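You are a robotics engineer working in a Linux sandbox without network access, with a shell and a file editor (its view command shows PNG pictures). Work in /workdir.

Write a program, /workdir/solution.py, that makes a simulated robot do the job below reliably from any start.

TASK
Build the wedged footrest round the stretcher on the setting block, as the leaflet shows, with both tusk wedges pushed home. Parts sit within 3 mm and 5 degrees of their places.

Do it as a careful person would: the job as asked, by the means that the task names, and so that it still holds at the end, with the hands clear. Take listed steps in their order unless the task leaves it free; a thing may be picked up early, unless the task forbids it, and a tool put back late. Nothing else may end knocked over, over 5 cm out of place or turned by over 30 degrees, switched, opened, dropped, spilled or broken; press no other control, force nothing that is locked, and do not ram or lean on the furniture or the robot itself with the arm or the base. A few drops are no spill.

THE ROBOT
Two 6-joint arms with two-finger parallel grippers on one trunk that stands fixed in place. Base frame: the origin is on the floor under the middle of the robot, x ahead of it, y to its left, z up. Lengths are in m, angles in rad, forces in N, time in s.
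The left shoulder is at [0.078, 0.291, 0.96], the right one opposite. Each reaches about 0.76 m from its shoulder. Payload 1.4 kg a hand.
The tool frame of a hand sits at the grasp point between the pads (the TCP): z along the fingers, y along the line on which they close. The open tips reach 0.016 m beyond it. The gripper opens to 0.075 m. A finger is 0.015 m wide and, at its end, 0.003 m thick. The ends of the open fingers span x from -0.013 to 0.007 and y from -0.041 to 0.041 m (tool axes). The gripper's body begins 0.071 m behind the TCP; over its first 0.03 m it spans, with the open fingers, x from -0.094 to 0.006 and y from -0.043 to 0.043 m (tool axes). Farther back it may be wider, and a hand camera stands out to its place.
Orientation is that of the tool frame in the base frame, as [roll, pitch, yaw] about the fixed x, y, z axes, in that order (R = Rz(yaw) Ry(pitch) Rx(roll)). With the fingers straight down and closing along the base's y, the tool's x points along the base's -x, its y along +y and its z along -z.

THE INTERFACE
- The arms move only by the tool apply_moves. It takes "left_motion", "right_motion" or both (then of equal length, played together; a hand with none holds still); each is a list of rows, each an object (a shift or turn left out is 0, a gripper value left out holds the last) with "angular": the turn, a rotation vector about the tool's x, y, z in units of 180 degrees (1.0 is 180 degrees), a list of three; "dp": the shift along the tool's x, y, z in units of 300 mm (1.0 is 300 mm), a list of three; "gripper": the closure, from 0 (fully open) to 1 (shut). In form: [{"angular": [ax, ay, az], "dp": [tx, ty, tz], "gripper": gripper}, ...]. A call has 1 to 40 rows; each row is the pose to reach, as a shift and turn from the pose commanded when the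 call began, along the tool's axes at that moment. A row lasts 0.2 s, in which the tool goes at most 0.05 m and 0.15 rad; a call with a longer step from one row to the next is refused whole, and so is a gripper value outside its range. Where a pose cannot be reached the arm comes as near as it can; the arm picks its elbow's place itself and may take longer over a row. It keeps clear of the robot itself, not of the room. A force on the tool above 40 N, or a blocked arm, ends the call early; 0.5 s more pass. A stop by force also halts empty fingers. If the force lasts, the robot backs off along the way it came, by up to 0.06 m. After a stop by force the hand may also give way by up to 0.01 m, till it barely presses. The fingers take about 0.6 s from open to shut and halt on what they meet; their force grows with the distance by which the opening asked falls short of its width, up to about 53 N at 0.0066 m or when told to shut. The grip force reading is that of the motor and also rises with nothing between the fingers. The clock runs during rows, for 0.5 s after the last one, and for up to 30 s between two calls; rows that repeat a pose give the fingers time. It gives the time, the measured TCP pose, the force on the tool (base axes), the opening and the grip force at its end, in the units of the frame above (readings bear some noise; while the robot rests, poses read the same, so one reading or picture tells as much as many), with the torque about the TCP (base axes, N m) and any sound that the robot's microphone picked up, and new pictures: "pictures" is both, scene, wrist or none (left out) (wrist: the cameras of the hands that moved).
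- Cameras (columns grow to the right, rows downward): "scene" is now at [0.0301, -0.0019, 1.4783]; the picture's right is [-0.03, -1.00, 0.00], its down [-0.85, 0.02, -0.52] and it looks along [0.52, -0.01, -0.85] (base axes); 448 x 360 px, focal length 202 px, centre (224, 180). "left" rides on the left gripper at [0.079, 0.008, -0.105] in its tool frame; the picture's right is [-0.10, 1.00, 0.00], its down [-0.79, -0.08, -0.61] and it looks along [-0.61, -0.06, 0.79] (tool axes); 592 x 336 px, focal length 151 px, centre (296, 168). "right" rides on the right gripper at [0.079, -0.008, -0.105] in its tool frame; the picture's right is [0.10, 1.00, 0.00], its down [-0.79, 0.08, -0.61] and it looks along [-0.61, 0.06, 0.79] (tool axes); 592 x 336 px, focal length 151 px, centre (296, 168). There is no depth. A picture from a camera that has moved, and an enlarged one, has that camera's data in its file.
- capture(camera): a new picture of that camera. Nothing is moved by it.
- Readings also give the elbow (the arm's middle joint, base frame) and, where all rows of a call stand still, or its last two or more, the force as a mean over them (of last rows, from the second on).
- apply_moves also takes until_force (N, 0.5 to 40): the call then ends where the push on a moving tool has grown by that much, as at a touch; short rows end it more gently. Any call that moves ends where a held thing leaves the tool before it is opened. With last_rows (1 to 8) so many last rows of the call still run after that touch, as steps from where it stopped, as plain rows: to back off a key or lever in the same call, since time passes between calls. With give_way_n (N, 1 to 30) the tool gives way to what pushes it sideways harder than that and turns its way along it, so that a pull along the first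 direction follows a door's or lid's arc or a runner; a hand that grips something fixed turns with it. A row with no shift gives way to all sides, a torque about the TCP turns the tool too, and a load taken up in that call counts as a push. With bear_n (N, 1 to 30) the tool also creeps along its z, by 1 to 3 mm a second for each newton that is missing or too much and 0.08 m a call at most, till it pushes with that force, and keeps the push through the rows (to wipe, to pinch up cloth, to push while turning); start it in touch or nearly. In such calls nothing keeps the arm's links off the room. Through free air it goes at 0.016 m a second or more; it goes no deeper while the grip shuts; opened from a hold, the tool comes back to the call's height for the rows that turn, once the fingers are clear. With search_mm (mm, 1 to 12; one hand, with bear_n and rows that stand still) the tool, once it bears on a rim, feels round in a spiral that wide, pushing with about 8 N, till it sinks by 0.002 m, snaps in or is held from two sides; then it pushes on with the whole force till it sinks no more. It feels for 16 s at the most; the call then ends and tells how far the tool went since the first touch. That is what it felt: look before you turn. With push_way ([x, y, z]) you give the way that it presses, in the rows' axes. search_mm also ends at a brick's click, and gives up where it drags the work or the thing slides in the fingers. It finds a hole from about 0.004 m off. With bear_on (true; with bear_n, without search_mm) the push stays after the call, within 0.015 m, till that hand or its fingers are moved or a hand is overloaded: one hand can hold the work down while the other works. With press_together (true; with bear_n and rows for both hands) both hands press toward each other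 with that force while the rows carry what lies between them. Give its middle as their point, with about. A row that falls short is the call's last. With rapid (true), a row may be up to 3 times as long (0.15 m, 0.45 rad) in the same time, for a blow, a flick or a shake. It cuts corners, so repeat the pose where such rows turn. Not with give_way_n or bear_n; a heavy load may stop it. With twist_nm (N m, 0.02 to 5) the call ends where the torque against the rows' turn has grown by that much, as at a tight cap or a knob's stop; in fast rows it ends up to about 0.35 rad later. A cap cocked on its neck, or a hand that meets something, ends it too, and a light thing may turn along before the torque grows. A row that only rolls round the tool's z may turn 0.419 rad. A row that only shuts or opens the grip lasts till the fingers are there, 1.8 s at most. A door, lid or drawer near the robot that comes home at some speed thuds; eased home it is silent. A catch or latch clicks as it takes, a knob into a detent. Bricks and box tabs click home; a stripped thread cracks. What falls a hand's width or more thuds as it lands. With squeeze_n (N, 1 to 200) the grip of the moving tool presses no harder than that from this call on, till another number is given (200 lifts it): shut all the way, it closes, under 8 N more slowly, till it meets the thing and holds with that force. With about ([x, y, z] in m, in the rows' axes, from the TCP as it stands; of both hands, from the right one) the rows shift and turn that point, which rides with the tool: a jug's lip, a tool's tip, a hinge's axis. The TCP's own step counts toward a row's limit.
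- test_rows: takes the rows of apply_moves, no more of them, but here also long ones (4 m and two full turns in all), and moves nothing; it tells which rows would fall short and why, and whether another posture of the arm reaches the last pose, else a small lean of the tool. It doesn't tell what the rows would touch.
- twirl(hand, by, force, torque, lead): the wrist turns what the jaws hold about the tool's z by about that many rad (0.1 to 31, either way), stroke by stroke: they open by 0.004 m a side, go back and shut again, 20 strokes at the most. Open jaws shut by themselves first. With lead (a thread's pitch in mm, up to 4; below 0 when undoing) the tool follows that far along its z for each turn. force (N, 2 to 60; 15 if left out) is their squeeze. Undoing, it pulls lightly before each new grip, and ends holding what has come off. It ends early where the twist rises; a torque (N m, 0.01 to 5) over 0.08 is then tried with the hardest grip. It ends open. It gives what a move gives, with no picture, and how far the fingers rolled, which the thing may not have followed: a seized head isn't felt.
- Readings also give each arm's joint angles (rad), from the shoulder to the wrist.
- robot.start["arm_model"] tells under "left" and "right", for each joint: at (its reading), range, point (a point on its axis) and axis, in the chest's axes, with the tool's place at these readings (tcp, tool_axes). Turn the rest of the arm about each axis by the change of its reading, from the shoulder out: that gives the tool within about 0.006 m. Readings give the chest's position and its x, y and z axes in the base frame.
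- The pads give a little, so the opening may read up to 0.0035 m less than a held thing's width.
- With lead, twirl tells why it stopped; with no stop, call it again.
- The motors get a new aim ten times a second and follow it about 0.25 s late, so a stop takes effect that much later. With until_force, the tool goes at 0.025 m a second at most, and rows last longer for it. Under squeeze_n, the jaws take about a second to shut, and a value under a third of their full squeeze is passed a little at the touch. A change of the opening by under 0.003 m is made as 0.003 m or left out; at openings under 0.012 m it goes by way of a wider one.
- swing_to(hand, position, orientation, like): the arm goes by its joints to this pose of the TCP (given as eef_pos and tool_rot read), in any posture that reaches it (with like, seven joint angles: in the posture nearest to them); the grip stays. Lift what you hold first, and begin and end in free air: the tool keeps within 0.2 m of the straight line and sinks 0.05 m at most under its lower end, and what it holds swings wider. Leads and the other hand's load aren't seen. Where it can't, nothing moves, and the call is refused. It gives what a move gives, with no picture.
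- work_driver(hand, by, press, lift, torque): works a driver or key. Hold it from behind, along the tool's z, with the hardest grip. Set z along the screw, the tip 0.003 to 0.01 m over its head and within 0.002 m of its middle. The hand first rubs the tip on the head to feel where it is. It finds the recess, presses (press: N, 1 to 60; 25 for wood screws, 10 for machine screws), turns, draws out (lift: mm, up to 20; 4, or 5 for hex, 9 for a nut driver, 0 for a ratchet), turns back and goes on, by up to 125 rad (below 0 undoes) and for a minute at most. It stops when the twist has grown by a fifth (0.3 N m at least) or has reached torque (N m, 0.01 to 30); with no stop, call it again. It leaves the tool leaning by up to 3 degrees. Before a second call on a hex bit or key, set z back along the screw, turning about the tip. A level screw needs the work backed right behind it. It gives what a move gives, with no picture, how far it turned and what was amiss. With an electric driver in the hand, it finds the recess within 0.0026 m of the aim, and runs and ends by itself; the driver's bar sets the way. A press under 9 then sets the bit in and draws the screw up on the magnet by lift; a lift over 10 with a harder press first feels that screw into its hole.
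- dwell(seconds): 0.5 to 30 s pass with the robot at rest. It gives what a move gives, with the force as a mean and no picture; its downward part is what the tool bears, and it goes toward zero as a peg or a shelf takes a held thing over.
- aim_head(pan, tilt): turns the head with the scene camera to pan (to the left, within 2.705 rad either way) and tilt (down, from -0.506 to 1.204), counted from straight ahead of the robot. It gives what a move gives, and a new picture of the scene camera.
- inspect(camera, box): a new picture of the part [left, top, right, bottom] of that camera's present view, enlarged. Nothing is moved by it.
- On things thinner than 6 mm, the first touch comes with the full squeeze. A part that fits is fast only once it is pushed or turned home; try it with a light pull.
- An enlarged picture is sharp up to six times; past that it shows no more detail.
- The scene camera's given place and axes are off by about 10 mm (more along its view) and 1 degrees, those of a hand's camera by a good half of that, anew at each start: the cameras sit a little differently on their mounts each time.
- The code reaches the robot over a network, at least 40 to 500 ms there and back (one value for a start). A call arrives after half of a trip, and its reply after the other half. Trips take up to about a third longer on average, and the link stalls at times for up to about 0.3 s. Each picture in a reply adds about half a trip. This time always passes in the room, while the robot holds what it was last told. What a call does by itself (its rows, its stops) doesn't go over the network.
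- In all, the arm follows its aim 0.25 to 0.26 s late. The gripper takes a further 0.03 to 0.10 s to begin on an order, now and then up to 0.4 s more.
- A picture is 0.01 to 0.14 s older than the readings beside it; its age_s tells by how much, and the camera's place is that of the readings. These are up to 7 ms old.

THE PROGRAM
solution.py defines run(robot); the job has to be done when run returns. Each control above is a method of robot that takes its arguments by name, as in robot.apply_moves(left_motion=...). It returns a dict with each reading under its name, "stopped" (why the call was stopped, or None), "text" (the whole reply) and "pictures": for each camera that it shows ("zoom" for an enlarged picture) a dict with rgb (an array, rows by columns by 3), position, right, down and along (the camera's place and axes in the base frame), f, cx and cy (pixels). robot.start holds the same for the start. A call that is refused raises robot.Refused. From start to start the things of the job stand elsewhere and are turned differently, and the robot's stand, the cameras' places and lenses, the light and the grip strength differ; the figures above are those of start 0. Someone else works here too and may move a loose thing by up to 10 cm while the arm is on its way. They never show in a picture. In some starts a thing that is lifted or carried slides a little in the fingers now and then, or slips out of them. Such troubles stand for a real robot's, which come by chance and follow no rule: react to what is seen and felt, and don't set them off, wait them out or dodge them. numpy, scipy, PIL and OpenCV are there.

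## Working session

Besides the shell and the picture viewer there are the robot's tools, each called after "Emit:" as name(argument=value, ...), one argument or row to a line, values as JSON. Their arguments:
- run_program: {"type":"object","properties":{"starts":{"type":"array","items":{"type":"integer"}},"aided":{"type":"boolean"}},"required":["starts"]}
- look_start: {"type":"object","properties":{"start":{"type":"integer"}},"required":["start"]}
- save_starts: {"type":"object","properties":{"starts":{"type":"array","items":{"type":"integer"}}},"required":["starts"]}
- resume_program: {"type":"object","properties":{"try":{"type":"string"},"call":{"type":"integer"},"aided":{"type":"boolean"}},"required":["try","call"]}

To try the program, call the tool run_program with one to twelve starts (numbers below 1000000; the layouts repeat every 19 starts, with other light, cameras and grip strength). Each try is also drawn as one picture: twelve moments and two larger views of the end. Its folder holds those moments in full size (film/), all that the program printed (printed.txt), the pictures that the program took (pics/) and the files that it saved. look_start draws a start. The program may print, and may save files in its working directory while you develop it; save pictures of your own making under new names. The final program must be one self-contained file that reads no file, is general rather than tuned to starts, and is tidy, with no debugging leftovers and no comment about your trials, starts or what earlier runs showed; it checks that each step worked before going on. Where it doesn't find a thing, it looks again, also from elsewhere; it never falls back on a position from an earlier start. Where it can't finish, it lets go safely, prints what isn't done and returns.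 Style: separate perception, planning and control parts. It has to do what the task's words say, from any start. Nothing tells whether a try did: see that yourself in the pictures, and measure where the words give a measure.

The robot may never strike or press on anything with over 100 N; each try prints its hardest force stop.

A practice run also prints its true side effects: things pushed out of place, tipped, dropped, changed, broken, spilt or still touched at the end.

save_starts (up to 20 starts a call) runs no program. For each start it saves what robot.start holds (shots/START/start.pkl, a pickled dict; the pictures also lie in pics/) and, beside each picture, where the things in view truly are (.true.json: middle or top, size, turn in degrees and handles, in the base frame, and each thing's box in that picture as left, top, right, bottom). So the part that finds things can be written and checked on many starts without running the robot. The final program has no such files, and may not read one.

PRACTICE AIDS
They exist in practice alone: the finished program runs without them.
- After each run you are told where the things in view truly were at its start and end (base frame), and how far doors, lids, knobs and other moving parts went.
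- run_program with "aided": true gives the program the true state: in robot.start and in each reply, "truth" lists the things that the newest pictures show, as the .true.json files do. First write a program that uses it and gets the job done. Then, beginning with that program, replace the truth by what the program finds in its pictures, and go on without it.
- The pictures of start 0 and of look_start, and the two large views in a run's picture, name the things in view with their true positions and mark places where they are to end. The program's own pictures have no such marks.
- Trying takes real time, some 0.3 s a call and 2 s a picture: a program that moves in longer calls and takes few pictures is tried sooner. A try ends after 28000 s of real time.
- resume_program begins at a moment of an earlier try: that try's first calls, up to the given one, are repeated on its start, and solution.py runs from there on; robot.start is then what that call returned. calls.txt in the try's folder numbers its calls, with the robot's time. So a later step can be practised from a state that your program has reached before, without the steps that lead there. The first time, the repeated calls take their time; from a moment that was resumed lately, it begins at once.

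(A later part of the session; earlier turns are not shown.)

```bash
cd /workdir; cat src/c_hand.py src/d_fit.py src/e_survey.py
```

```text
def finger_shape(side):
    """A finger in the tool's axes, its pad at y = 0; its outline serves to find how the camera sits."""
    shape, flip = Shape(grain=6), np.array([1, side, 1])
    shape.add_edge(flip * (6.8, 2.0, 11), flip * (7.45, 5.6, -11), X, X)
    shape.add_edge(flip * (8.1, 6.2, -16), flip * (8.5, 18.65, -46), X, X)
    shape.add_edge(flip * (-8.0, -0.15, 14), flip * (-38, 1.05, -20), -side * Y, -side * Y)
    shape.add_edge(flip * (5.8, 0, 15.2), flip * (-4.5, 0, 15.7), -side * Y, -side * Y)
    waist = [(7.4, 1, -14), (7.4, 5.8, -14), (-33, 1, -14), (-33, 5.8, -14)]
    shape.add_solid(flip * np.array([(6, 0.2, 16), (-5.5, 0.2, 16), (6, 2, 16), (-5.5, 2, 16), *waist]))
    shape.grain = 10 * MM
    shape.add_solid(flip * np.array([*waist, (8.5, 3, -54), (8.5, 22, -54), (-72, 3, -54), (-72, 22, -54)]))
    return shape.add_box((-94, 9), (0, side * 25), (-54, -71))


FINGERS = {side: finger_shape(side) for side in (1, -1)}
PALM = Shape(grain=14).add_box((-94, 8), (-48, 48), (-101, -60)).add_box((-74, -14), (-30, 30), (-101, -200))
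CAMERA = Shape(grain=12).add_box((-14, 14), (-14, 14), (-24, 3))
UPPER_ARM = Shape(grain=30).add_box((-42, 42), (-42, 42), (-20, 300))
FOREARM = Shape(grain=25).add_box((-45, 45), (-35, 35), (0, 280))
WRIST = Shape(grain=20).add_box((-50, 50), (-38, 38), (-30, 108))
TRUNK = Shape(grain=100).add_box((-100, 70), (-240, 240), (700, 1550))


# ======================================================================================
# Perception: fitting shapes to the edges in pictures
# ======================================================================================

class Frame:
    """A pose that may ride on another frame and may carry a shape."""

    def __init__(self, local, shape=None, parent=None, name=""):
        self.local, self.shape, self.parent, self.name = np.array(local, float), shape, parent, name

    @property
    def world(self):
        return self.local if self.parent is None else self.parent.world @ self.local

    def attach(self, parent):
        """Ride on another frame from now on, staying where it is."""
        world = self.world
        self.parent, self.local = parent, world if parent is None else inverse(parent.world) @ world

    def rides_on(self, other):
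        return self is other or (self.parent is not None and self.parent.rides_on(other))


class Part(Frame):
    def __init__(self, kind, local, parent=None):
        super().__init__(local, kind.shape, parent, kind.name)
        self.kind = kind


def spread(shift, turn, axes=np.eye(3), about=(0, 0, 0)):
    """A frame's uncertainty, as columns of steps: mm along and degrees about the given axes."""
    shifts, turns = axes * np.broadcast_to(shift, 3) * MM, axes * np.broadcast_to(turn, 3) * DEG
    columns = np.block([[shifts, np.cross(about, turns.T).T], [np.zeros((3, 3)), turns]])
    return columns[:, np.abs(columns).sum(axis=0) > 0]


def hidden_by(thing, eye, points, margin=-0.4 * MM):
    """Which of the points the thing's solids hide from the eye."""
    back = inverse(thing.world)
    eye, points = apply(back, eye), apply(back, points)
    hidden = np.zeros(len(points), bool)
    low, high = np.minimum(points.min(axis=0), eye), np.maximum(points.max(axis=0), eye)
    if np.any((low > thing.shape.high + 2 * MM) | (high < thing.shape.low - 2 * MM)):
        return hidden
    for planes in thing.shape.solids:
        at_eye = planes[:, :3] @ eye + planes[:, 3] - margin
        slope = points @ planes[:, :3].T + planes[:, 3] - margin - at_eye
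        crossing = -at_eye / np.where(np.abs(slope) < 1e-12, 1e-12, slope)
        enters = np.where(slope < 0, crossing, 0).max(axis=1)
        leaves = np.where(slope >= 0, crossing, 1).min(axis=1)
        hidden |= np.maximum(enters, 0) < np.minimum(leaves, 1)
    return hidden


def gaps(points, things, far=40 * MM):
    """About how far each point is from the nearest of the things, up to far."""
    flat = points.reshape(-1, 3)
    result = np.full(len(flat), far)
    low, high = flat.min(axis=0) - far, flat.max(axis=0) + far
    for thing in things:
        world = thing.world
        corners = apply(world, thing.shape.box_corners())
        if np.any((corners.min(axis=0) > high) | (corners.max(axis=0) < low)):
            continue
        local = apply(inverse(world), flat)
        near = np.flatnonzero(np.all((local > thing.shape.low - far) & (local < thing.shape.high + far), axis=1))
        for planes in thing.shape.solids if len(near) else ():
            result[near] = np.minimum(result[near], (local[near] @ planes[:, :3].T + planes[:, 3]).max(axis=1))
    return result.reshape(points.shape[:-1])


def camera_pose(picture):
    return pose(picture["position"], squared(np.array([picture["right"], picture["down"], picture["along"]]).T))


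class View:
    """A picture with the frame of the camera that took it."""

    BINS = 8

    def __init__(self, picture, camera, screens=()):
        self.rgb = np.ascontiguousarray(picture["rgb"][..., :3], np.uint8)
        self.focal, self.centre = picture["f"], np.array([picture["cx"], picture["cy"]]) - 0.5
        self.camera, self.screens = camera, list(screens)
        self.size = np.array(self.rgb.shape[1::-1])
        self.tone = cv2.GaussianBlur(np.log(self.rgb.astype(np.float32) + 25), (0, 0), 0.7)
        self.edge_maps = {}

    def project(self, points):
        seen = apply(inverse(self.camera.world), points)
        depth = seen[..., 2]
        return self.centre + self.focal * seen[..., :2] / np.maximum(depth, 1e-3)[..., None], depth

    def contains(self, pixels, depth, border=3):
        return (depth > 0.02) & np.all((pixels > border) & (pixels < self.size - 1 - border), axis=-1)

    def sample(self, image, pixels):
        pixels = np.asarray(pixels, np.float32)
        return cv2.remap(image, pixels[..., 0], pixels[..., 1], cv2.INTER_LINEAR, borderMode=cv2.BORDER_REPLICATE)

    def edge_map(self, reach):
        """For each direction, how near each pixel lies to a sharp edge that runs that way."""
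        if reach not in self.edge_maps:
            along_u, along_v = (cv2.Sobel(self.tone, -1, *order, scale=1 / 8) for order in ((1, 0), (0, 1)))
            uu, vv, uv = (along_u ** 2).sum(2), (along_v ** 2).sum(2), (along_u * along_v).sum(2)
            strength = np.sqrt(uu + vv)
            strength = strength ** 2 / (strength ** 2 + 0.06 ** 2)
            norm = np.hypot(uu - vv, 2 * uv) + 1e-9
            maps = []
            for angle in np.arange(self.BINS) * 2 * np.pi / self.BINS:
                match = (np.cos(angle) * (uu - vv) + np.sin(angle) * 2 * uv) / norm
                sharp = (strength * np.maximum(match, 0) ** 4).astype(np.float32)
                wide = cv2.dilate(sharp, np.ones((2 * (reach // 2) + 1,) * 2, np.uint8))
                maps.append(cv2.GaussianBlur(wide, (0, 0), max(0.6, reach / 2)))
            self.edge_maps[reach] = np.array(maps)
        return self.edge_maps[reach]

    def edges_of(self, thing, others, pitch):
        """The thing's edge points that show here, about pitch pixels apart, as rows of Shape.samples."""
        world, eye = thing.world, self.camera.world[:3, 3]
        samples = thing.shape.samples
        sight = unit(apply(inverse(world), eye) - samples[:, :3])
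        facing = np.c_[(sight * samples[:, 6:9]).sum(1), (sight * samples[:, 9:12]).sum(1)]
        shown = np.where(samples[:, 12] == OUTLINE_ONLY, facing.prod(axis=1) < 0, facing.max(axis=1) > 0.06)
        shown &= (samples[:, 12] != RIM) | (facing[:, 0] > 0.15)
        samples = samples[shown]
        points = apply(world, samples[:, :3])
        pixels, depth = self.project(points)
        ahead, _ = self.project(points + samples[:, 3:6] @ world[:3, :3].T * Shape.SPACING)
        length = np.linalg.norm(ahead - pixels, axis=1) * self.contains(pixels, depth)
        length *= np.where(samples[:, 12] == RIM, 2, 1)
        count = np.floor(np.cumsum(length) / pitch)
        chosen = np.diff(count, prepend=0) > 0
        samples, points = samples[chosen], points[chosen]
        for other in [*others, *self.screens]:
            if len(points) and other.shape is not None:
                margin = 1.0 * MM if other in self.screens and other is not thing else -0.4 * MM
                clear = ~hidden_by(other, eye, points, margin)
                samples, points = samples[clear], points[clear]
        return samples


class Edges:
    """Some edge points of one thing in one view, and the picture's edges found near them."""

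    def __init__(self, view, thing, samples):
        self.view, self.thing, self.samples = view, thing, samples
        self.locate()

    def locate(self):
        world = self.thing.world
        self.points = apply(world, self.samples[:, :3])
        self.pixels, self.depth = self.view.project(self.points)
        camera = self.view.camera.world[:3, :3]
        ratio = (self.pixels - self.view.centre) / self.view.focal
        scale = self.view.focal / np.maximum(self.depth, 0.01)
        self.gain = (camera.T[None, :2] - ratio[:, :, None] * camera[:, 2]) * scale[:, None, None]
        along = unit(np.einsum("nij,nj->ni", self.gain, self.samples[:, 3:6] @ world[:3, :3].T))
        self.across = np.c_[-along[:, 1], along[:, 0]]

    def jacobian(self, unknowns):
        """How the pixels move with each unknown."""
        blocks = []
        for frame, columns in unknowns.items():
            sign = int(self.thing.rides_on(frame)) - int(self.view.camera.rides_on(frame))
            if not sign:
                blocks.append(np.zeros((len(self.points), 2, columns.shape[1])))
                continue
            axes = np.eye(3) if frame.parent is None else frame.parent.world[:3, :3]
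            lever = np.cross((self.points - frame.world[:3, 3])[:, None], self.gain)
            blocks.append(sign * (self.gain @ axes @ columns[:3] + lever @ axes @ columns[3:]))
        return np.concatenate(blocks, axis=2)

    def scores(self, unknowns, steps, reach, thinning):
        """How near the points come to edges of their own direction, after each of the steps."""
        gain = self.jacobian(unknowns)[::thinning].astype(np.float32)
        pixels = self.pixels[::thinning, :, None] + gain @ steps.T.astype(np.float32) + 0.5
        u, v = (np.clip(pixels[:, axis], 0, self.view.size[axis] - 1).astype(int) for axis in (0, 1))
        angle = np.arctan2(self.across[::thinning, 1], self.across[::thinning, 0])
        bins = np.round(angle / np.pi * View.BINS).astype(int) % View.BINS
        return self.view.edge_map(reach)[bins[:, None], v, u]

    def search(self, reach, count=3):
        """Find the strongest steps in tone across each edge point, within reach pixels."""
        offsets = np.arange(-reach - 2, reach + 3)
        line = self.pixels[:, None] + offsets[:, None] * self.across[:, None]
        along = np.c_[self.across[:, 1], -self.across[:, 0]][:, None]
        tone = sum(self.view.sample(self.view.tone, line + side * along) for side in (-1.5, 0, 1.5)) / 3
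        slope = (tone[:, 2:] - tone[:, :-2]) / 2
        strength = np.linalg.norm(slope, axis=2)
        inward = np.einsum("nij,nj->ni", self.gain, self.samples[:, 9:12] @ self.thing.world[:3, :3].T)
        darker = slope.sum(axis=2) * np.sign((inward * self.across).sum(axis=1))[:, None] < 0
        strength *= np.where((self.samples[:, 12:] == RIM) & ~darker, 0.3, 1)
        before, middle, after = strength[:, :-2], strength[:, 1:-1], strength[:, 2:]
        peaks = np.where((middle >= before) & (middle > after), middle, 0)
        best = np.argsort(-peaks, axis=1)[:, :count]
        pick = lambda table: np.take_along_axis(table, best, axis=1)
        fine = 0.5 * (pick(after) - pick(before)) / np.maximum(2 * pick(middle) - pick(before) - pick(after), 1e-6)
        self.found = best - reach + np.clip(fine, -0.5, 0.5) + (self.pixels * self.across).sum(axis=1)[:, None]
        self.trust = pick(peaks) ** 2 / (pick(peaks) ** 2 + 0.04 ** 2)
        self.normal = self.across

    def misses(self, width):
        """For each point: how far off the matching edge lies, and the weight of that match."""
        offsets = self.found - (self.pixels * self.normal).sum(axis=1)[:, None]
        weights = self.trust * np.exp(-0.5 * (offsets / width) ** 2)
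        total = weights.sum(axis=1)
        return (weights * offsets).sum(axis=1) / (total + 1e-9), total / (total + 0.25)


class Fit:
    """Moves the unknown frames, each within its spread, until the things' edges lie on the pictures' edges."""

    PIXEL_NOISE = 1.5
    REACHES = (32, 24, 16, 12, 9, 6, 4, 3, 2)

    def __init__(self, views, things, unknowns, others=(), pitch=6):
        self.views, self.things, self.unknowns, self.pitch = views, list(things), unknowns, pitch
        self.others = self.things + [other for other in others if other not in self.things]
        self.starts = {frame: frame.local.copy() for frame in unknowns}
        self.state = np.zeros(sum(columns.shape[1] for columns in unknowns.values()))
        self.covariance = np.eye(len(self.state))
        self.edges = []

    def part_of(self, frame):
        first = 0
        for other, columns in self.unknowns.items():
            if other is frame:
                return slice(first, first + columns.shape[1])
            first += columns.shape[1]

    def set(self, state):
        self.state = state
        for frame, columns in self.unknowns.items():
            frame.local = stepped(self.starts[frame], columns @ state[self.part_of(frame)])

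    def undo(self):
        self.set(np.zeros_like(self.state))

    def gather(self, pitch, things):
        pairs = ((view, thing, view.edges_of(thing, self.others, pitch)) for view in self.views for thing in things)
        self.edges = [Edges(*pair) for pair in pairs if len(pair[2])]
        return bool(self.edges)

    def explore(self, frames, count=1500):
        """A wide search for these frames: draw many poses, keep those that meet most edges, and narrow down."""
        random, indices = np.random.default_rng(0), np.arange(len(self.state))
        active = np.concatenate([indices[self.part_of(frame)] for frame in frames])
        unknowns = {frame: self.unknowns[frame] for frame in frames}
        things = [thing for thing in self.things if any(thing.rides_on(frame) != view.camera.rides_on(frame)
                                                        for frame in frames for view in self.views)]
        if not self.gather(self.pitch * 1.5, things):
            return self
        wander = np.median(np.concatenate([np.linalg.norm(edges.jacobian(unknowns), axis=(1, 2))
                                           for edges in self.edges]))
        scatter = 1.2 * np.eye(len(active))
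        for reach in (reach for reach in self.REACHES if reach < 1.3 * wander):
            thinning = max(1, sum(len(edges.samples) for edges in self.edges) // 350)
            steps = random.standard_normal((count, len(active))) @ scatter.T
            steps[0] = 0
            scores = np.vstack([edges.scores(unknowns, steps, reach, thinning) for edges in self.edges])
            score = scores.mean(axis=0) - 0.004 * ((self.state[active] + steps) ** 2).sum(axis=1)
            best = steps[np.argsort(-score)[:count // 50]]
            scatter = np.linalg.cholesky(1.5 * np.atleast_2d(np.cov(best.T)) + 0.02 * scatter @ scatter.T)
            self.set(self.state + np.eye(len(indices))[:, active] @ best[:3].mean(axis=0))
            if not self.gather(self.pitch * 1.5, things):
                break
        return self

    def refine(self, reaches=(8, 4, 3)):
        for reach in reaches:
            if not self.gather(self.pitch, self.things):
                break
            for edges in self.edges:
                edges.search(reach)
            for width in np.geomspace(reach / 2, max(0.9, reach / 5), 4):
                normal, pull = np.eye(len(self.state)), -self.state
                for edges in self.edges:
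                    gain = np.einsum("ni,nik->nk", edges.normal, edges.jacobian(self.unknowns))
                    offsets, weights = edges.misses(width)
                    weighted = gain.T * weights / max(self.PIXEL_NOISE, width) ** 2
                    normal, pull = normal + weighted @ gain, pull + weighted @ offsets
                self.covariance = np.linalg.inv(normal)
                self.set(self.state + self.covariance @ pull)
                for edges in self.edges:
                    edges.locate()
        return self

    def support(self, thing=None):
        """The share of edge points that lie on a picture's edge, and how many points there are.

        The few edges across a long thing count for more than the many along it.
        """
        chosen = [edges for edges in self.edges if thing in (None, edges.thing)]
        if not chosen:
            return 0.0, 0
        met = np.concatenate([edges.misses(1.2)[1] for edges in chosen]) > 0.45
        ways = np.concatenate([np.abs(edges.samples[:, 3:6]).argmax(axis=1) for edges in chosen])
        return float(np.average(met, weights=np.bincount(ways)[ways] ** -0.6)), len(met)

    def doubt(self, frame):
        """The standard deviations of the frame's shift (m) and turn (rad) that are left."""
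        columns, part = self.unknowns[frame], self.part_of(frame)
        return np.sqrt(np.diag(columns @ self.covariance[part, part] @ columns.T))


# ======================================================================================
# Perception: a map of the table from the scene camera
# ======================================================================================

class TableMap:
    """The table as from straight above, put together from a whole view and enlarged tiles of it."""

    CELL = 3 * MM
    XS, YS = np.arange(0.09, 0.9, CELL), np.arange(-0.8, 0.75, CELL)

    def __init__(self, whole, tiles):
        self.whole, self.tiles = whole, tiles
        self.layers, self.gains, self.bare = {}, [1.0], None
        for tile in tiles:
            (first, _), (second, inside) = (self.project(view, TABLE) for view in (whole, tile))
            self.gains.append(np.median(first[inside] / second[inside], axis=0))
        self.table_colour, self.plain = self.find_table()
        self.top = cv2.fillConvexPoly(np.zeros_like(self.plain), cv2.convexHull(cv2.findNonZero(self.plain)), 1) > 0

    def points(self, height):
        return np.stack(np.broadcast_arrays(self.XS[:, None], self.YS, height), axis=-1)

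    def cells(self, points):
        """Column and row in the map."""
        return (np.asarray(points)[..., 1::-1] - (self.YS[0], self.XS[0])) / self.CELL

    def project(self, view, height):
        pixels, depth = view.project(self.points(height))
        return view.sample(view.rgb, pixels).astype(np.float32) + 5, view.contains(pixels, depth, 0)

    def colours(self, height):
        if height not in self.layers:
            self.layers[height] = np.zeros((len(self.XS), len(self.YS), 3), np.float32)
            for view, gain in zip([self.whole, *self.tiles], self.gains):
                colours, inside = self.project(view, height)
                self.layers[height][inside] = (colours * gain)[inside]
        return self.layers[height]

    def find_table(self):
        """The table's colour, which changes smoothly with the light, and the cells in which it shows."""
        tone = np.log(cv2.GaussianBlur(self.colours(TABLE), (0, 0), 1) + 1)
        x, y, _ = np.moveaxis(self.points(TABLE), -1, 0)
        terms = np.stack([x ** 0, x, y], axis=-1)
        middle = (np.abs(x - 0.5) < 0.17) & (np.abs(y) < 0.45) & (tone.min(axis=2) > 1)
        plain = middle & (tone.sum(axis=2) < np.percentile(tone.sum(axis=2)[middle], 60))
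        for _ in range(3):
            smooth = terms @ np.linalg.lstsq(terms[plain][::7], tone[plain][::7], rcond=None)[0]
            off = tone - smooth
            alike = (np.abs(off.mean(axis=2) + 0.05) < 0.25) & (np.abs(off[..., 0] - off[..., 2]) < 0.12)
            alike = cv2.morphologyEx(alike.astype(np.uint8), cv2.MORPH_OPEN, np.ones((5, 5)))
            labels = cv2.connectedComponents(alike, connectivity=4)[1]
            plain = np.isin(labels, labels[middle & (labels > 0)])
        return np.exp(smooth), plain.astype(np.uint8)

    def wood(self, height):
        """From 0 to 1: how much each cell looks like wood, which is paler than the table or, in shade, yellower."""
        off = np.log((self.colours(height) + 1) / self.table_colour)
        return np.clip(np.maximum((off.mean(axis=2) - 0.17) / 0.15, (off @ (0.5, 0.5, -1) - 0.07) / 0.1), 0, 1)

    def covered(self, things, height):
        """The cells in which these things show."""
        mask, eye = np.zeros((len(self.XS), len(self.YS)), np.uint8), self.whole.camera.world[:3, 3]
        for thing in things:
            sights = apply(thing.world, thing.shape.skin) - eye
            points = eye + sights * ((height - eye[2]) / np.minimum(sights[:, 2:], -0.05))
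            cv2.fillConvexPoly(mask, cv2.convexHull(np.round(self.cells(points)).astype(np.int32)), 1)
        return mask > 0

    def mark_bare(self, parts):
        """For each cell, how far it is from where the table isn't seen to be bare. The parts don't count."""
        free = self.plain | cv2.dilate(self.covered(parts, TABLE).astype(np.uint8), np.ones((11, 11)))
        free = cv2.morphologyEx(free, cv2.MORPH_CLOSE, np.ones((5, 5))) * self.top
        self.bare = cv2.distanceTransform(np.pad(free[1:-1, 1:-1], 1), cv2.DIST_L2, 3) * self.CELL

    def candidates(self, kind, rest, known, count):
        """The likeliest poses for a part that lies as in the rest pose: pale inside its outline and dark round it."""
        corners = apply(rest, kind.shape.box_corners())
        half, (low, high) = corners[:, :2].max(axis=0), (corners[:, 2].min(), corners[:, 2].max())
        heights = (low + 0.2 * (high - low), high)
        layers = [np.where(self.covered(known, height), 0.5, self.wood(height)) for height in heights]
        footprint = np.where(self.top, np.minimum(*layers), 0.3).astype(np.float32)
        span = np.arange(-int(np.hypot(*half) / self.CELL) - 5, int(np.hypot(*half) / self.CELL) + 6) * self.CELL
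        yaws = np.linspace(0, np.pi, int(np.pi * half.max() / (5 * MM)), endpoint=False)
        best, best_yaw = np.full(footprint.shape, -1.0), np.zeros(footprint.shape)
        for yaw in yaws:
            local = np.stack(np.broadcast_arrays(span[:, None], span), axis=-1) @ rotation(yaw * Z)[:2, :2]
            beyond = np.abs(local) - half
            inside, band = beyond.max(axis=2) < 0, np.abs(beyond.max(axis=2) - 7 * MM) < 4 * MM
            ends = band & (beyond[..., np.argmin(half)] < 3 * MM)
            kernel = inside / inside.sum() - 0.75 * band / band.sum() - 0.25 * ends / ends.sum()
            score = cv2.filter2D(footprint, -1, kernel.astype(np.float32))
            best, best_yaw = np.maximum(best, score), np.where(score > best, yaw, best_yaw)
        found = []
        while len(found) < count and best.max() > 0.2:
            row, column = np.unravel_index(np.argmax(best), best.shape)
            found.append(upright((self.XS[row], self.YS[column], 0), best_yaw[row, column]) @ rest)
            reach = (int(0.3 * half.max() / self.CELL), 5)
            cv2.ellipse(best, (int(column), int(row)), reach[::1 if half[0] > half[1] else -1],
                        90 - best_yaw[row, column] / DEG, 0, 360, -1, -1)
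        return found

    def find_leaflets(self):
        """The leaflets, as wedges that rise backward from the near edges of the large white patches."""
        ratio = self.colours(TABLE) / self.table_colour
        white = ((ratio[..., 2] > 1.45) & (ratio[..., 2] > 1.17 * ratio[..., 0])).astype(np.uint8)
        white = cv2.morphologyEx(white, cv2.MORPH_OPEN, np.ones((2, 2)))
        white = cv2.morphologyEx(white * (self.XS[:, None] > 0.4), cv2.MORPH_CLOSE, np.ones((7, 7)))
        found = []
        for outline in cv2.findContours(white, cv2.RETR_EXTERNAL, cv2.CHAIN_APPROX_SIMPLE)[0]:
            if cv2.contourArea(outline) * self.CELL ** 2 > 0.015:
                hull = cv2.approxPolyDP(cv2.convexHull(outline), 3, True)[:, 0, ::-1] * self.CELL + (self.XS[0], self.YS[0])
                edges = [(start, end) for start, end in zip(hull, np.roll(hull, 1, axis=0)) if abs(unit(end - start)[1]) > 0.7]
                start, end = max(edges, key=lambda edge: abs(edge[1][1] - edge[0][1]) - (edge[0][0] + edge[1][0]))
                half = np.linalg.norm(end - start) / 2 / MM + 20
                profile = ((0, 0), (95, 275), (200, 275), (200, 0))
                shape = Shape(grain=100).add_solid([(x, y, z) for x, z in profile for y in (-half, half)])
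                yaw = wrapped(np.arctan2(*(end - start)[::-1]) - np.pi / 2, np.pi)
                found.append(Frame(upright((*(start + end) / 2, TABLE), yaw), shape, name="leaflet"))
        return found


def find_parts(table, missing, everything):
    """Look on the map for the missing parts, the clearest first: each find helps to tell the rest apart.

    What rides on a part is looked for along with it. Returns the parts that are still missing.
    """
    missing = list(missing)
    for count, width, least in ((6, 1, 0.9), (10, 1.5, 0.88), (20, 2, 0.85), (36, 2, 0.8)):
        known = [thing for thing in everything if not any(thing.rides_on(part) for part in missing)]
        trials = []
        for part in {part.kind: part for part in missing}.values():
            group = [thing for thing in everything if thing.rides_on(part)]
            loose = spread((5 * width, 5 * width, 3), (0.5, 0.5, width * 0.35 / np.ptp(part.shape.skin)))
            for place in table.candidates(part.kind, pose(part.kind.lies_at * Z), known, count):
                for half_turns in range(1 + (len(group) > 1)):
                    part.local = turned_about(place, place[:3, 3], half_turns * np.pi * Z)
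                    fit = Fit(table.tiles, group, {part: loose}, known).explore([part], 600).refine((5, 3))
                    share, points = fit.support()
                    trials.append((share * min(1, points / 60), part.kind, part.local))
        for share, kind, place in sorted(trials, key=lambda trial: -trial[0]):
            part = next((part for part in missing if part.kind is kind), None)
            if part and share > least and gaps(apply(place, kind.shape.skin), known).min() > -4 * MM:
                sight = place[:3, 3] - table.whole.camera.world[:3, 3]
                part.local = upright(place[:3, 3] + sight * (kind.lies_at - place[2, 3]) / sight[2], yaw_of(place))
                missing.remove(part)
                known += [thing for thing in everything if thing.rides_on(part)]
    return missing
```

```bash
cd /workdir; cat src/k_kin.py src/l_arm.py
```

```text
# ======================================================================================
# Control: the arms' kinematics
# ======================================================================================

def axis_turns(axis, angles):
    """Turns about the x, y or z axis (0, 1, 2), as 4 by 4 poses, for an array of angles."""
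    angles = np.asarray(angles, float)
    first, second = (axis + 1) % 3, (axis + 2) % 3
    result = np.tile(np.eye(4), angles.shape + (1, 1))
    result[..., first, first] = result[..., second, second] = np.cos(angles)
    result[..., second, first], result[..., first, second] = np.sin(angles), -np.sin(angles)
    return result


class Chain:
    """One arm: it swings about the vertical, bends three times in that plane, then leans and rolls the hand."""

    AXES = (2, 1, 1, 1, 0, 2)
    READINGS = [0, 1, 3, 4, 5, 6]

    def __init__(self, start, side):
        model = start["arm_model"][side]
        points, axes = (np.array(model[key])[self.READINGS] for key in ("point", "axis"))
        tool = pose(model["tcp"], squared(np.array(model["tool_axes"]).T))
        wrist = points[5] + axes[5] * ((points[4] - points[5]) @ axes[5])
        foot = np.r_[points[0, :2], points[1, 2]]
        chest = pose(start["chest position"], squared(np.array(start["chest axes"]).T))
        self.base = chest @ pose(foot)
        lengths = np.linalg.norm(np.diff([foot, *points[1:4], wrist], axis=0), axis=1)
        self.links = [pose(lengths[0] * X), *(pose(length * Z) for length in lengths[1:]), np.eye(4),
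                      pose(-apply(inverse(tool), wrist))]
        self.lengths = lengths
        self.ranges = np.tile([-np.inf, np.inf], (6, 1))
        self.start_tool = chest @ tool
        angles, _ = self.solve(self.start_tool)
        own_axes = self.joint_axes(angles)[1] @ chest[:3, :3]
        self.signs = np.sign((own_axes * axes).sum(axis=1))
        self.zeros = angles - self.signs * np.array(model["at"])[self.READINGS]
        self.ranges = np.sort(self.zeros[:, None] + self.signs[:, None] * np.array(model["range"])[self.READINGS])

    def frames(self, angles):
        """The frames at the six joints and of the tool, for one set of angles or an array of them."""
        angles, frame, result = np.asarray(angles, float), self.base, []
        for joint, (axis, link) in enumerate(zip(self.AXES, self.links)):
            result.append(frame @ axis_turns(axis, angles[..., joint]))
            frame = result[-1] @ link
        return np.stack(result + [frame], axis=-3)

    def tool(self, angles):
        return self.frames(angles)[..., 6, :, :]

    def joint_axes(self, angles):
        frames = self.frames(angles)
        axes = np.stack([frames[..., joint, :3, axis] for joint, axis in enumerate(self.AXES)], axis=-2)
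        return frames[..., :6, :3, 3], axes, frames[..., 6, :, :]

    def jacobian(self, angles):
        points, axes, tool = self.joint_axes(angles)
        return np.vstack([np.cross(axes, tool[:3, 3] - points).T, axes.T])

    def room(self, angles):
        """How far (rad) the angles are from the nearest limit or from a straight elbow."""
        limits = np.minimum(angles - self.ranges[:, 0], self.ranges[:, 1] - angles).min(axis=-1)
        return np.minimum(limits, angles[..., 2] / 2)

    def solve(self, tools):
        """The angles for these tool poses, and their room; below 0 is out of reach."""
        hand = inverse(self.base) @ tools @ inverse(self.links[5])
        wrist, along = hand[..., :3, 3], hand[..., :3, 2]
        offset, upper, fore, last = self.lengths
        swing = np.arctan2(wrist[..., 1], wrist[..., 0])
        outward = along[..., 0] * np.cos(swing) + along[..., 1] * np.sin(swing)
        sideways = along[..., 1] * np.cos(swing) - along[..., 0] * np.sin(swing)
        pitch = np.arctan2(outward, along[..., 2]) % (2 * np.pi)
        out = np.hypot(wrist[..., 0], wrist[..., 1]) - offset - last * np.sin(pitch)
        up = wrist[..., 2] - last * np.cos(pitch)
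        cosine = (out ** 2 + up ** 2 - upper ** 2 - fore ** 2) / (2 * upper * fore)
        elbow = np.arccos(np.clip(cosine, -1, 1))
        shoulder = np.arctan2(out, up) - np.arctan2(fore * np.sin(elbow), upper + fore * np.cos(elbow))
        lean = -np.arcsin(np.clip(sideways, -1, 1))
        rest = np.swapaxes(axis_turns(2, swing) @ axis_turns(1, pitch) @ axis_turns(0, lean), -1, -2) @ hand
        roll = np.arctan2(rest[..., 1, 0], rest[..., 0, 0])
        angles = np.stack([swing, shoulder, elbow, pitch - shoulder - elbow, lean, roll], axis=-1)
        return angles, np.where(cosine > 1, 1 - cosine, self.room(angles))

    def from_reading(self, reading):
        return self.zeros + self.signs * np.array(reading)[self.READINGS]


# ======================================================================================
# Control: the soft arms
# ======================================================================================

FULL_OPENING = 75 * MM
POINTING_DOWN = np.diag([-1.0, 1.0, -1.0])
FREE, LEVEL, HELD = np.ones(6), np.array([1, 1, 0, 1, 1, 1]), np.zeros(6)


def hand_turn(yaw, tilt):
    """Fingers down and closing across the yaw; a positive tilt lowers the camera's side of the hand."""
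    return rotation(yaw * Z) @ rotation(-tilt * Y) @ POINTING_DOWN


class Trouble(Exception):
    """A step did not go as planned."""


class Arm:
    """An arm's readings, its command, and where its hand truly is.

    The readings are off in a way that the pictures reveal bit by bit. The state that describes it holds
    six joint offsets, a shift and a lean of the arm's foot, and a shift and a turn of the tool.
    """

    STATE_MEAN = np.r_[np.zeros(6), 7 * MM, 0, -2 * MM, np.zeros(8)]
    STATE_SPREAD = np.r_[np.array([1.0, 1.2, 1.2, 2.0, 1.6, 3.5]) * DEG, np.array([12, 11, 4]) * MM,
                         np.array([0.3, 0.5]) * DEG, np.array([1.5, 1.0, 2.0]) * MM, np.full(3, 0.4 * DEG)]
    SAG = np.array([0, 1.1, 0.5, 3.3, 7.5, 0]) * DEG
    STIFFNESS = np.array([80, 80, 80, 14, 12, 12])
    SHAKE = np.array([9, 16, -13, 14, 12, 10]) * 1e-3
    HAND_MIDDLE = np.array([-0.035, 0, -0.09, 1])

    def __init__(self, start, side):
        self.side, self.sign = side, 1 if side == "left" else -1
        self.chain = Chain(start, side)
        self.state, self.covariance = self.STATE_MEAN.copy(), np.diag(self.STATE_SPREAD ** 2)
        self.given_mount = inverse(self.chain.start_tool) @ camera_pose(start["pictures"][side])
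        self.hand = Frame(np.eye(4), PALM)
        self.camera = Frame(self.given_mount, CAMERA, self.hand)
        self.fingers = {sign: Frame(np.eye(4), shape, self.hand) for sign, shape in FINGERS.items()}
        self.links = [Frame(np.eye(4), shape) for shape in (UPPER_ARM, FOREARM, WRIST)]
        self.rest, self.rest_place, self.lag = np.zeros(6), np.zeros(3), np.zeros(6)
        self.held, self.origin = None, None
        self.read(start)
        self.command, self.anchored = self.reading, False

    def read(self, reply):
        turn = Rotation.from_euler("xyz", reply[self.side + "_tool_rot"]).as_matrix()
        self.opening = reply[self.side + "_grip_width"]
        self.force = np.array(reply[self.side + "_wrist_force"])
        self.sense(pose(reply[self.side + "_eef_pos"], turn))

    def sense(self, reading):
        self.reading, self.angles = reading, self.chain.solve(reading)[0]
        frames = self.frames(self.angles)
        if np.linalg.norm(frames[6, :3, 3] - self.rest_place) > 0.08:
            self.rest = np.zeros(6)
        self.hand.local = stepped(frames[6], self.rest)
        for link, frame in zip(self.links, frames[1:]):
            link.local = frame
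        for sign, finger in self.fingers.items():
            finger.local = pose(sign * self.opening / 2 * Y)

    def grip_parts(self):
        return [self.hand, *self.fingers.values()]

    def all_parts(self):
        return [*self.grip_parts(), self.camera, *self.links]

    def sag(self, angles):
        points, axes, tool = self.chain.joint_axes(angles)
        return -self.SAG * np.cross(axes, (tool @ self.HAND_MIDDLE)[..., None, :3] - points)[..., 2]

    def errors(self, state):
        """What the state does to the arm's foot and to its tool."""
        foot = turned_about(np.eye(4), self.chain.base[:3, 3], np.r_[state[9:11], 0])
        return shifted(foot, state[6:9]), stepped(np.eye(4), state[11:])

    def frames(self, angles, state=None):
        """Where the joints and the tool truly are when the angles are read so."""
        state = self.state if state is None else state
        foot, tool = self.errors(state)
        frames = foot @ self.chain.frames(angles + state[:6] + self.sag(angles))
        frames[..., 6, :, :] = frames[..., 6, :, :] @ tool
        return frames

    def angles_for(self, tools):
        """The angles to be read when the tool truly is at these poses, and their room."""
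        foot, tool = self.errors(self.state)
        true_angles, room = self.chain.solve(inverse(foot) @ tools @ inverse(tool))
        angles = true_angles - self.state[:6]
        for _ in range(2):
            angles = true_angles - self.state[:6] - self.sag(angles)
        return angles, np.minimum(self.chain.room(angles), np.where(room < 0, room, 1))

    def expect(self, slack):
        """Put the hand where the state says; returns its spread and how that ties in with the state."""
        self.hand.local, self.rest = self.frames(self.angles)[6], np.zeros(6)
        gain = np.array([difference(self.frames(self.angles, self.state + 1e-4 * way)[6], self.hand.local)
                         for way in np.eye(len(self.state))]).T / 1e-4
        play = slack * spread(0.7, 0.16, about=-0.08 * self.hand.local[:3, 2])
        columns = np.linalg.cholesky(gain @ self.covariance @ gain.T + play @ play.T)
        return columns, np.linalg.solve(columns, gain @ self.covariance).T

    def learn(self, fit, ties):
        """Take over what a fit found out about the hand's place."""
        part, seen = fit.part_of(self.hand), self.hand.local
        if ties is not None:
            self.state = self.state + ties @ fit.state[part]
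            self.covariance = self.covariance - ties @ (np.eye(6) - fit.covariance[part, part]) @ ties.T
            self.covariance += np.diag((0.015 * self.STATE_SPREAD) ** 2)
        self.rest, self.rest_place = difference(seen, self.frames(self.angles)[6]), seen[:3, 3]

    def aim(self, tool, force=np.zeros(3)):
        """The command that brings the tool truly to this pose, while what it holds pushes with the force."""
        angles, room = self.angles_for(stepped(tool, -self.rest))
        if room < 0:
            raise Trouble(f"the {self.side} arm does not reach that far")
        lever = tool[:3, :3] @ (self.held.local[:3, 3] if self.held else 16 * MM * Z)
        force = force + (self.held.kind.weight * Z if self.held else 0)
        angles = angles + self.chain.jacobian(angles).T @ np.r_[force, np.cross(lever, force)] / self.STIFFNESS
        return self.within_reach(stepped(self.chain.tool(angles), self.lag))

    def within_reach(self, command):
        angles = self.chain.solve(command)[0]
        low, high = self.chain.ranges.T
        return self.chain.tool(np.clip(angles, np.maximum(low + 0.02, [-9, -9, 0.1, -9, -9, -9]), high - 0.02))

    def miss(self, tool):
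        """How far sideways the fingertips, or the lower corners of what they hold, are from their aim."""
        points = apply(self.held.local, self.held.shape.box_corners()[::2]) if self.held else np.array([16 * MM * Z])
        return np.linalg.norm((apply(tool, points) - apply(self.hand.world, points))[:, :2], axis=1).max()


class Rig:
    """The link to the robot. Poses handed to it are true ones unless they are called commands."""

    ROWS, FADE = 40, 5

    def __init__(self, robot):
        self.robot = robot
        self.arms = [Arm(robot.start, side) for side in ("left", "right")]

    def other(self, arm):
        return self.arms[arm is self.arms[0]]

    def call(self, name, **arguments):
        try:
            reply = getattr(self.robot, name)(**arguments)
        except self.robot.Refused as refusal:
            raise Trouble(f"{name} was refused: {refusal}") from refusal
        if "left_eef_pos" in reply:
            for arm in self.arms:
                arm.read(reply)
        return reply

    def anchor(self, arm):
        """Make the command known exactly, by giving it once as a whole pose."""
        arm.command = arm.within_reach(arm.command)
        like = np.zeros(7)
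        like[Chain.READINGS] = (arm.chain.solve(arm.command)[0] - arm.chain.zeros) * arm.chain.signs
        self.call("swing_to", hand=arm.side, position=arm.command[:3, 3].tolist(), like=like.tolist(),
                  orientation=Rotation.from_matrix(arm.command[:3, :3]).as_euler("xyz").tolist())
        arm.anchored = True

    def play(self, commands, opening=None, **options):
        """Run the arms through their lists of commands, one to a row."""
        count = max(map(len, commands.values()))
        for first in range(0, count, self.ROWS):
            motions = {}
            for arm, way in commands.items():
                way = (list(way) + [way[-1]] * count)[first:min(first + self.ROWS, count)]
                steps = inverse(arm.command) @ np.array(way)
                motions[arm.side + "_motion"] = [
                    {"dp": (step[:3, 3] / 0.3).tolist(), "angular": (rotation_vector(step[:3, :3]) / np.pi).tolist(),
                     **({} if opening is None else {"gripper": float(np.clip(1 - opening / FULL_OPENING, 0, 1))})}
                    for step in steps]
            reply = self.call("apply_moves", **motions, **options)
            short = "out of reach" in reply["text"]
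            for arm, way in commands.items():
                arm.command = way[min(first + self.ROWS, len(way)) - 1]
                if reply["stopped"] or short:
                    arm.command, arm.anchored = arm.reading, False
            if reply["stopped"] or short:
                raise Trouble(reply["stopped"] or "the arm fell short of its aim")

    def set_opening(self, arms, opening):
        self.play({arm: [arm.command] * 2 for arm in arms}, opening)

    def glide(self, commands, stride, shake=0.0):
        """Straight to the commands, by stride (m) a row at most.

        A shake of the joints, which dies away at the end, keeps their friction from bending the way.
        """
        steps = [difference(command, arm.command) for arm, command in commands.items()]
        count = int(max(max(np.linalg.norm(step[:3]) / stride, np.linalg.norm(step[3:]) / min(0.1, 6 * stride))
                        for step in steps)) + 1
        sizes = np.r_[np.ones(count), np.linspace(1, 0.3, self.FADE), 0] if shake else np.zeros(count + 1)
        offsets = np.outer(shake * sizes * (-1) ** np.arange(len(sizes)), Arm.SHAKE)
        ways = {arm: between(arm.command, command, count) + [command] * (len(sizes) - count)
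                for arm, command in commands.items()}
        self.play({arm: arm.chain.tool(arm.chain.solve(np.array(way))[0] + offsets) for arm, way in ways.items()})

    def move(self, tools, stride=8 * MM, free=FREE, forces=None, shake=0.0):
        """Straight to the tool poses. Along the free axes, what an arm falls short is made up for next time."""
        self.glide({arm: arm.aim(tool, *([forces[arm]] if forces else [])) for arm, tool in tools.items()}, stride, shake)
        limit = np.r_[np.full(3, 15 * MM), np.full(3, 3 * DEG)]
        for arm, tool in tools.items():
            arm.lag = np.clip(arm.lag + 0.6 * free * difference(tool, arm.hand.world), -limit, limit)

    def travel(self, routes, opening=None):
        """Through lists of joint angles, starting and ending gently."""
        commands = {}
        for arm, route in routes.items():
            if not arm.anchored:
                self.anchor(arm)
            corners = [arm.chain.solve(arm.command)[0], *route]
            fine = np.vstack([np.linspace(start, end, 30) for start, end in zip(corners, corners[1:])])
            tools = arm.chain.tool(fine)
            steps = np.array([difference(end, start) for start, end in zip(tools, tools[1:])])
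            pace = np.maximum(np.linalg.norm(steps[:, :3], axis=1) / 0.044, np.linalg.norm(steps[:, 3:], axis=1) / 0.135)
            rows = np.r_[0, np.cumsum(pace + 1e-6)] * (1.0 if arm.held is None else 1.4)
            count = int(rows[-1]) + 3
            speeds = np.minimum(np.minimum(np.arange(count), np.arange(count)[::-1]) + 1, 3)
            marks = np.cumsum(speeds) / speeds.sum() * rows[-1]
            commands[arm] = list(arm.chain.tool(np.array([np.interp(marks, rows, joint) for joint in fine.T]).T))
            arm.lag = np.zeros(6)
        self.play(commands, opening)
```

```bash
cd /workdir; cat src/m_eyes.py src/s_job.py
```

```text
# ======================================================================================
# Perception: looking at the bench
# ======================================================================================

def corners_of(*things):
    return np.vstack([apply(thing.world, thing.shape.box_corners()) for thing in things])


class Bench:
    """The things on the table, as far as they are known. Fitted parts ride on the stretcher."""

    def __init__(self):
        self.stretcher, self.holder = Part(STRETCHER, np.eye(4)), Part(HOLDER, np.eye(4))
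        self.parts = [self.stretcher, self.holder, *(Part(kind, np.eye(4)) for kind in (LEG, RAIL, TREAD) * 2),
                      *(Part(PEG, place, self.holder) for place in PEGS_IN_HOLDER),
                      *(Part(WEDGE, place, self.holder) for place in WEDGES_IN_HOLDER)]
        self.block, self.leaflets, self.table = Frame(np.eye(4), BLOCK), [], None

    def loose(self, kind):
        return [part for part in self.parts if part.kind is kind and not part.rides_on(self.stretcher)]

    def fitted(self, kind):
        return [part for part in self.parts if part.kind is kind and part.parent is self.stretcher]

    def with_riders(self, base):
        return [part for part in self.parts if part.rides_on(base)]

    def things(self):
        return [*self.parts, self.block, *self.leaflets]

    def misfit(self, part, place):
        """How far the part is off a place given in the stretcher's axes: the distance and the angle."""
        local = inverse(self.stretcher.world) @ part.world
        steps = np.array([difference(local @ symmetry, place) for symmetry in part.kind.symmetries])
        if part.kind is PEG:
            return np.linalg.norm(steps[0, :3]), np.arccos(min(1, abs(local[2, 2])))
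        return np.linalg.norm(steps[0, :3]), np.linalg.norm(steps[:, 3:], axis=1).min()

    def is_done(self, kind, end, side):
        misfits = (self.misfit(part, place_of(kind, end, side)) for part in self.fitted(kind))
        return any(distance < 3 * MM and angle < 5 * DEG for distance, angle in misfits)

    def stray_of(self, seat, point):
        """How far a point of the part in this seat is from where it belongs, in the stretcher's axes."""
        place = place_of(*seat)
        part = min(self.fitted(seat[0]), key=lambda part: self.misfit(part, place)[0])
        local = max(part.local @ part.kind.symmetries, key=lambda local: np.trace(inverse(place) @ local))
        return apply(local @ inverse(place), point) - point

    def entry(self, kind, end, side):
        """The step from a part's place to where it best meets the parts that take it, as these really stand."""
        if kind is WEDGE:
            gap = end * self.stray_of((LEG, end, 0), np.array([end * 110, 0, 10]) * MM)[0]
            return np.r_[end * (gap + 4.2 * MM) / 2, np.zeros(5)]
        ends = [end] if end else SIGNS
        across, up = {PEG: (35, 61), RAIL: (52.5, 61), TREAD: (35, 79)}[kind]
        strays = np.array([self.stray_of((PEG, at, side) if kind is TREAD else (LEG, at, 0),
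                                         np.array([at * 100, side * across, up]) * MM) for at in ends])
        return np.r_[strays[:, :2].mean(axis=0), 0, 0, 0, (strays[0, 1] - strays[-1, 1]) / 0.2]


class Eyes:
    """Takes pictures and corrects, by them, where the hands and the parts are thought to be."""

    SURE = 0.8

    def __init__(self, rig, bench):
        self.rig, self.bench = rig, bench
        self.samples = dict(rig.robot.start["pictures"])
        self.head = Frame(camera_pose(self.samples["scene"]))

    def enlarge(self, name, centre, zoom):
        """A picture of the named camera, enlarged round a pixel of its whole view."""
        whole = np.array(self.samples[name]["rgb"].shape[1::-1])
        size = np.round(whole / np.clip(zoom, 1, 6))
        corner = np.round(np.clip(np.array(centre) - size / 2, 0, whole - size))
        box = [int(value) for value in (*corner, *(corner + size))]
        return self.rig.call("inspect", camera=name, box=box)["pictures"]["zoom"]

    def view_of(self, arm, points, border=12):
        """A view that holds the points, through the arm's camera or, with no arm, the scene camera."""
        name, camera = ("scene", self.head) if arm is None else (arm.side, arm.camera)
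        whole = View(self.samples[name], camera)
        pixels = np.clip(whole.project(points)[0], 0, whole.size)
        zoom = (whole.size / (np.ptp(pixels, axis=0) + 2 * border)).min()
        picture = self.enlarge(name, (pixels.min(axis=0) + pixels.max(axis=0)) / 2, zoom)
        screens = [frame for other in self.rig.arms
                   for frame in (other.grip_parts() if other is arm else other.all_parts())]
        return View(picture, camera, screens)

    def calibrate(self, arm):
        """Find how the hand's camera sits, from the open fingers."""
        view = View(self.enlarge(arm.side, (296, 200), 2), arm.camera)
        Fit([view], arm.fingers.values(), {arm.camera: spread(6, 0.6)}).explore([arm.camera]).refine()

    def aim_head(self):
        self.samples["scene"] = self.rig.call("aim_head", pan=0.0, tilt=1.05)["pictures"]["scene"]
        self.head.local = camera_pose(self.samples["scene"])

    def map_table(self, arm=None):
        """A map of the table through the scene camera or, of its own half, through an arm's camera."""
        columns = (-2, -1, 0, 1) if arm is None else (arm.sign - 1, arm.sign)
        tiles = [self.view_of(arm, np.array(list(itertools.product(xs, 0.33 * np.array([y, y + 1]), (TABLE, 0.8)))), 3)
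                 for xs in ((0.15, 0.46), (0.46, 0.8)) for y in columns]
        return TableMap(self.view_of(arm, np.zeros((1, 3)), 1000), tiles)

    def level_head(self, table):
        """All parts lie flat on the table, which tells the scene camera's true height and tilt."""
        unknowns = {part: spread((15, 15, 0), (0, 0, 1.5)) for part in self.bench.parts if part.parent is None}
        for _ in range(3):
            Fit(table.tiles, self.bench.parts, {**unknowns, self.head: spread((4, 4, 12), (1, 1, 0.4))}).refine((6, 4, 3))
            self.review(table, unknowns)

    def review(self, table, parts):
        """Seek each part, with its riders, near its place on the map; returns those that don't show there."""
        missing = []
        for part in parts:
            fit = Fit(table.tiles, self.bench.with_riders(part), {part: self.spread_of(part, 3)}, self.bench.things())
            share, points = fit.explore([part], 600).refine((5, 3)).support()
            if share < self.SURE and points > 8:
                fit.undo()
                missing.append(part)
        return missing

    def along_block(self, parts):
        """Where the parts are along the block, by the scene camera alone, which has not moved since the start."""
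        block = self.bench.block.world
        unknowns = {part: spread((3, 1.5, 0.5), 0.4, (inverse(part.parent.world) @ block)[:3, :3]) for part in parts}
        fit = Fit([self.view_of(None, corners_of(*parts), 4)], parts, unknowns, self.bench.things())
        for part in parts:
            fit.explore([part])
        fit.refine()
        places = np.array([apply(inverse(block), part.world[:3, 3])[0] for part in parts])
        self.last = fit
        fit.undo()
        return places

    def spread_of(self, part, loose=1.0):
        """How far the part may be from where it is thought to be."""
        if part.kind is STRETCHER:
            return spread((1.5 * loose, loose ** 0.5, 0), (0, 0, 0.5 * loose ** 0.5), part.world[:3, :3])
        if part.parent is None:
            return loose * spread((1.5, 1.5, 0), (0, 0, 0.7 * (part.kind is not PEG)))
        if isinstance(part.parent, Part):
            turns = (1.5, 1.5, 0) if part.kind is PEG else 1.5 if part.kind is WEDGE else 0.4
            return np.hstack([spread(0.6 * np.array([loose ** 0.5, loose ** 0.5, loose]), 0), spread(0, turns) * loose ** 0.7])
        shifts, turns = (0.8 * loose, 0.3, 0.8 * loose), (0.6, 1.0 * loose, 0.4 * (part.kind is not PEG))
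        return spread(shifts, turns, about=-part.local[:3, 3])

    def look(self, arm, focus, close=(), doubts=None, slack=1.0, scene=False):
        """Look through the arm's camera at the focus points, and closer at each set of close points.

        doubts tells for some parts how many times looser than usual their places are. If they don't show
        there, they are sought farther off. Returns those of them that are not found.
        """
        doubts = {**({arm.held: 1} if arm.held else {}), **(doubts or {})}
        columns, ties = arm.expect(slack)
        unsure = np.linalg.norm(columns[:3]) > 4 * MM
        views = [self.view_of(arm, focus, 300 if unsure else 25)] + [self.view_of(None, focus, 6) for _ in range(scene)]
        parts = [part for part in self.bench.parts
                 if part in doubts or any(len(view.edges_of(part, [], 20)) > 2 for view in views)]
        fixed = {arm.hand: columns, **({self.head: spread(2, 0.1)} if scene else {})}
        fit = self.match(views, fixed, parts, doubts)
        if close:
            views += [self.view_of(arm, points) for points in close]
            fit.refine()
        for widening in (3, 8):
            weak = [part for part in doubts if fit.support(part)[0] < self.SURE + 0.05]
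            if not weak:
                break
            state = fit.state
            fit.undo()
            wider = self.match(views, fixed, parts, {**doubts, **{part: widening * doubts[part] for part in weak}})
            if sum(wider.support(part)[0] - fit.support(part)[0] for part in doubts) > 0.04:
                fit = wider
            else:
                fit.set(state)
        if scene:
            self.head.local = fit.starts[self.head]
        arm.learn(fit, ties if slack <= 1 and fit.support()[0] > self.SURE - 0.1 else None)
        self.last = fit
        return [part for part in doubts if fit.support(part)[0] < self.SURE - 0.1]

    def match(self, views, cameras, parts, doubts):
        """Fit the cameras' carriers and the parts to the views."""
        unknowns = {**cameras, **{part: self.spread_of(part, doubts.get(part, 1)) for part in parts}}
        fit = Fit(views, parts, unknowns, self.bench.things())
        fit.explore(list(cameras)[:1] + [part for part in doubts if part.parent is None and doubts[part] < 5])
        for part in doubts:
            if doubts[part] > 1 and (part.parent is not None or doubts[part] >= 5):
                fit.explore([part])
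        return fit.refine()


# ======================================================================================
# Planning: the steps of the leaflet
# ======================================================================================

class Job:
    TRIES = 2

    def __init__(self, robot):
        self.rig, self.bench = Rig(robot), Bench()
        self.eyes, self.planner = Eyes(self.rig, self.bench), Planner(self.rig, self.bench)
        self.skills = Skills(self.rig, self.bench, self.eyes, self.planner)

    def prepare(self):
        bench = self.bench
        for arm in self.rig.arms:
            self.eyes.calibrate(arm)
        self.rig.travel({arm: [arm.angles_for(self.skills.resting_pose(arm))[0]] for arm in self.rig.arms})
        self.eyes.aim_head()
        bench.table = self.eyes.map_table()
        bench.leaflets = bench.table.find_leaflets()
        self.seek([part for part in bench.parts if part.parent is None])
        self.eyes.level_head(bench.table)
        if bench.stretcher.world[0, 1] < 0:
            bench.stretcher.local = bench.stretcher.local @ STRETCHER.symmetries[1]
        bench.block.local = bench.stretcher.world
        bench.table.mark_bare(bench.parts)

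    def seek(self, missing):
        missing = find_parts(self.bench.table, missing, self.bench.things())
        if missing:
            raise Trouble(f"the {missing[0].name} is not to be seen")

    def take_stock(self):
        """With both hands out of the way, see where everything is now."""
        bench = self.bench
        for arm in self.rig.arms:
            self.skills.retire(arm)
        bench.table = self.eyes.map_table()
        self.seek(self.eyes.review(bench.table, [part for part in bench.parts if part.parent is None]))
        bench.table.mark_bare(bench.parts)

    def shift(self, part, good):
        """Put a part down elsewhere, so that good() holds. Tells whether there was such a spot."""
        move = self.planner.plan_shift(part, good)
        if move:
            self.skills.pick(move)
            self.skills.put_down(move.arm, move.goal)
        return move is not None

    def clear_site(self):
        planner = self.planner
        for part in (*self.bench.loose(RAIL), *self.bench.loose(TREAD), self.bench.holder):
            if planner.in_the_way(part) or not planner.stays_handy(part):
                if not self.shift(part, lambda: planner.stays_handy(part)) and planner.in_the_way(part):
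                    if not self.shift(part, lambda: True):
                        raise Trouble(f"the {part.name} can't be got out of the way")

    def choose(self, kind, end, side):
        """The handiest move of a loose part to this seat. If there is none that is handy, a part is first laid better."""
        planner, parts = self.planner, self.bench.loose(kind)
        later = [seat for seat in SEATS[SEATS.index((kind, end, side)) + 1:] if seat[0] is kind and not self.bench.is_done(*seat)]
        moves = sorted(filter(None, (planner.plan_fitting(part, end, side) for part in parts)), key=lambda move: move.cost)
        handy = [move for move in moves if not move.is_awkward()]
        if handy:
            return next((move for move in handy
                         if planner.can_serve([part for part in parts if part is not move.part], later)), handy[0])
        for part in parts:
            if self.shift(part.parent or part, lambda: planner.is_handy(part, end, side)):
                moves = list(filter(None, [planner.plan_fitting(part, end, side)]))
                break
        if not moves:
            raise Trouble(f"there is no way to bring a {kind.name} to its place")
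        return moves[0]

    def fit_legs(self):
        self.clear_site()
        seats = {}
        for arm in self.rig.arms:
            move = self.choose(LEG, -arm.sign, 0)
            seats[arm] = inverse(self.bench.stretcher.world) @ move.goal
            self.skills.pick(move)
            self.skills.thread_leg(arm, seats[arm])
        self.skills.close_legs(seats)

    def fit(self, kind, end, side):
        if kind is LEG:
            self.fit_legs()
        else:
            move = self.choose(kind, end, side)
            goal = inverse(self.bench.stretcher.world) @ move.goal
            self.skills.pick(move)
            move.goal = self.bench.stretcher.world @ goal
            self.skills.insert(move, (kind, end, side))
            if kind is WEDGE:
                self.skills.press(move.part, *self.planner.plan_press(move.part, [np.array([2, 0, 32]) * MM]), 10)
        if not self.bench.is_done(kind, end, side):
            raise Trouble(f"a {kind.name} does not sit in its place")

    def build(self):
        self.prepare()
        self.carry_on()

    def carry_on(self):
        for seat in SEATS:
            for attempt in range(self.TRIES):
                try:
                    if attempt:
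                        self.take_stock()
                    if not self.bench.is_done(*seat):
                        self.fit(*seat)
                    break
                except Trouble as trouble:
                    print("Trouble:", trouble)
            else:
                raise Trouble("giving up")
        for arm in self.rig.arms:
            self.skills.park(arm)


def run(robot):
    try:
        Job(robot).build()
    except Trouble as trouble:
        print("Not done:", trouble)
```

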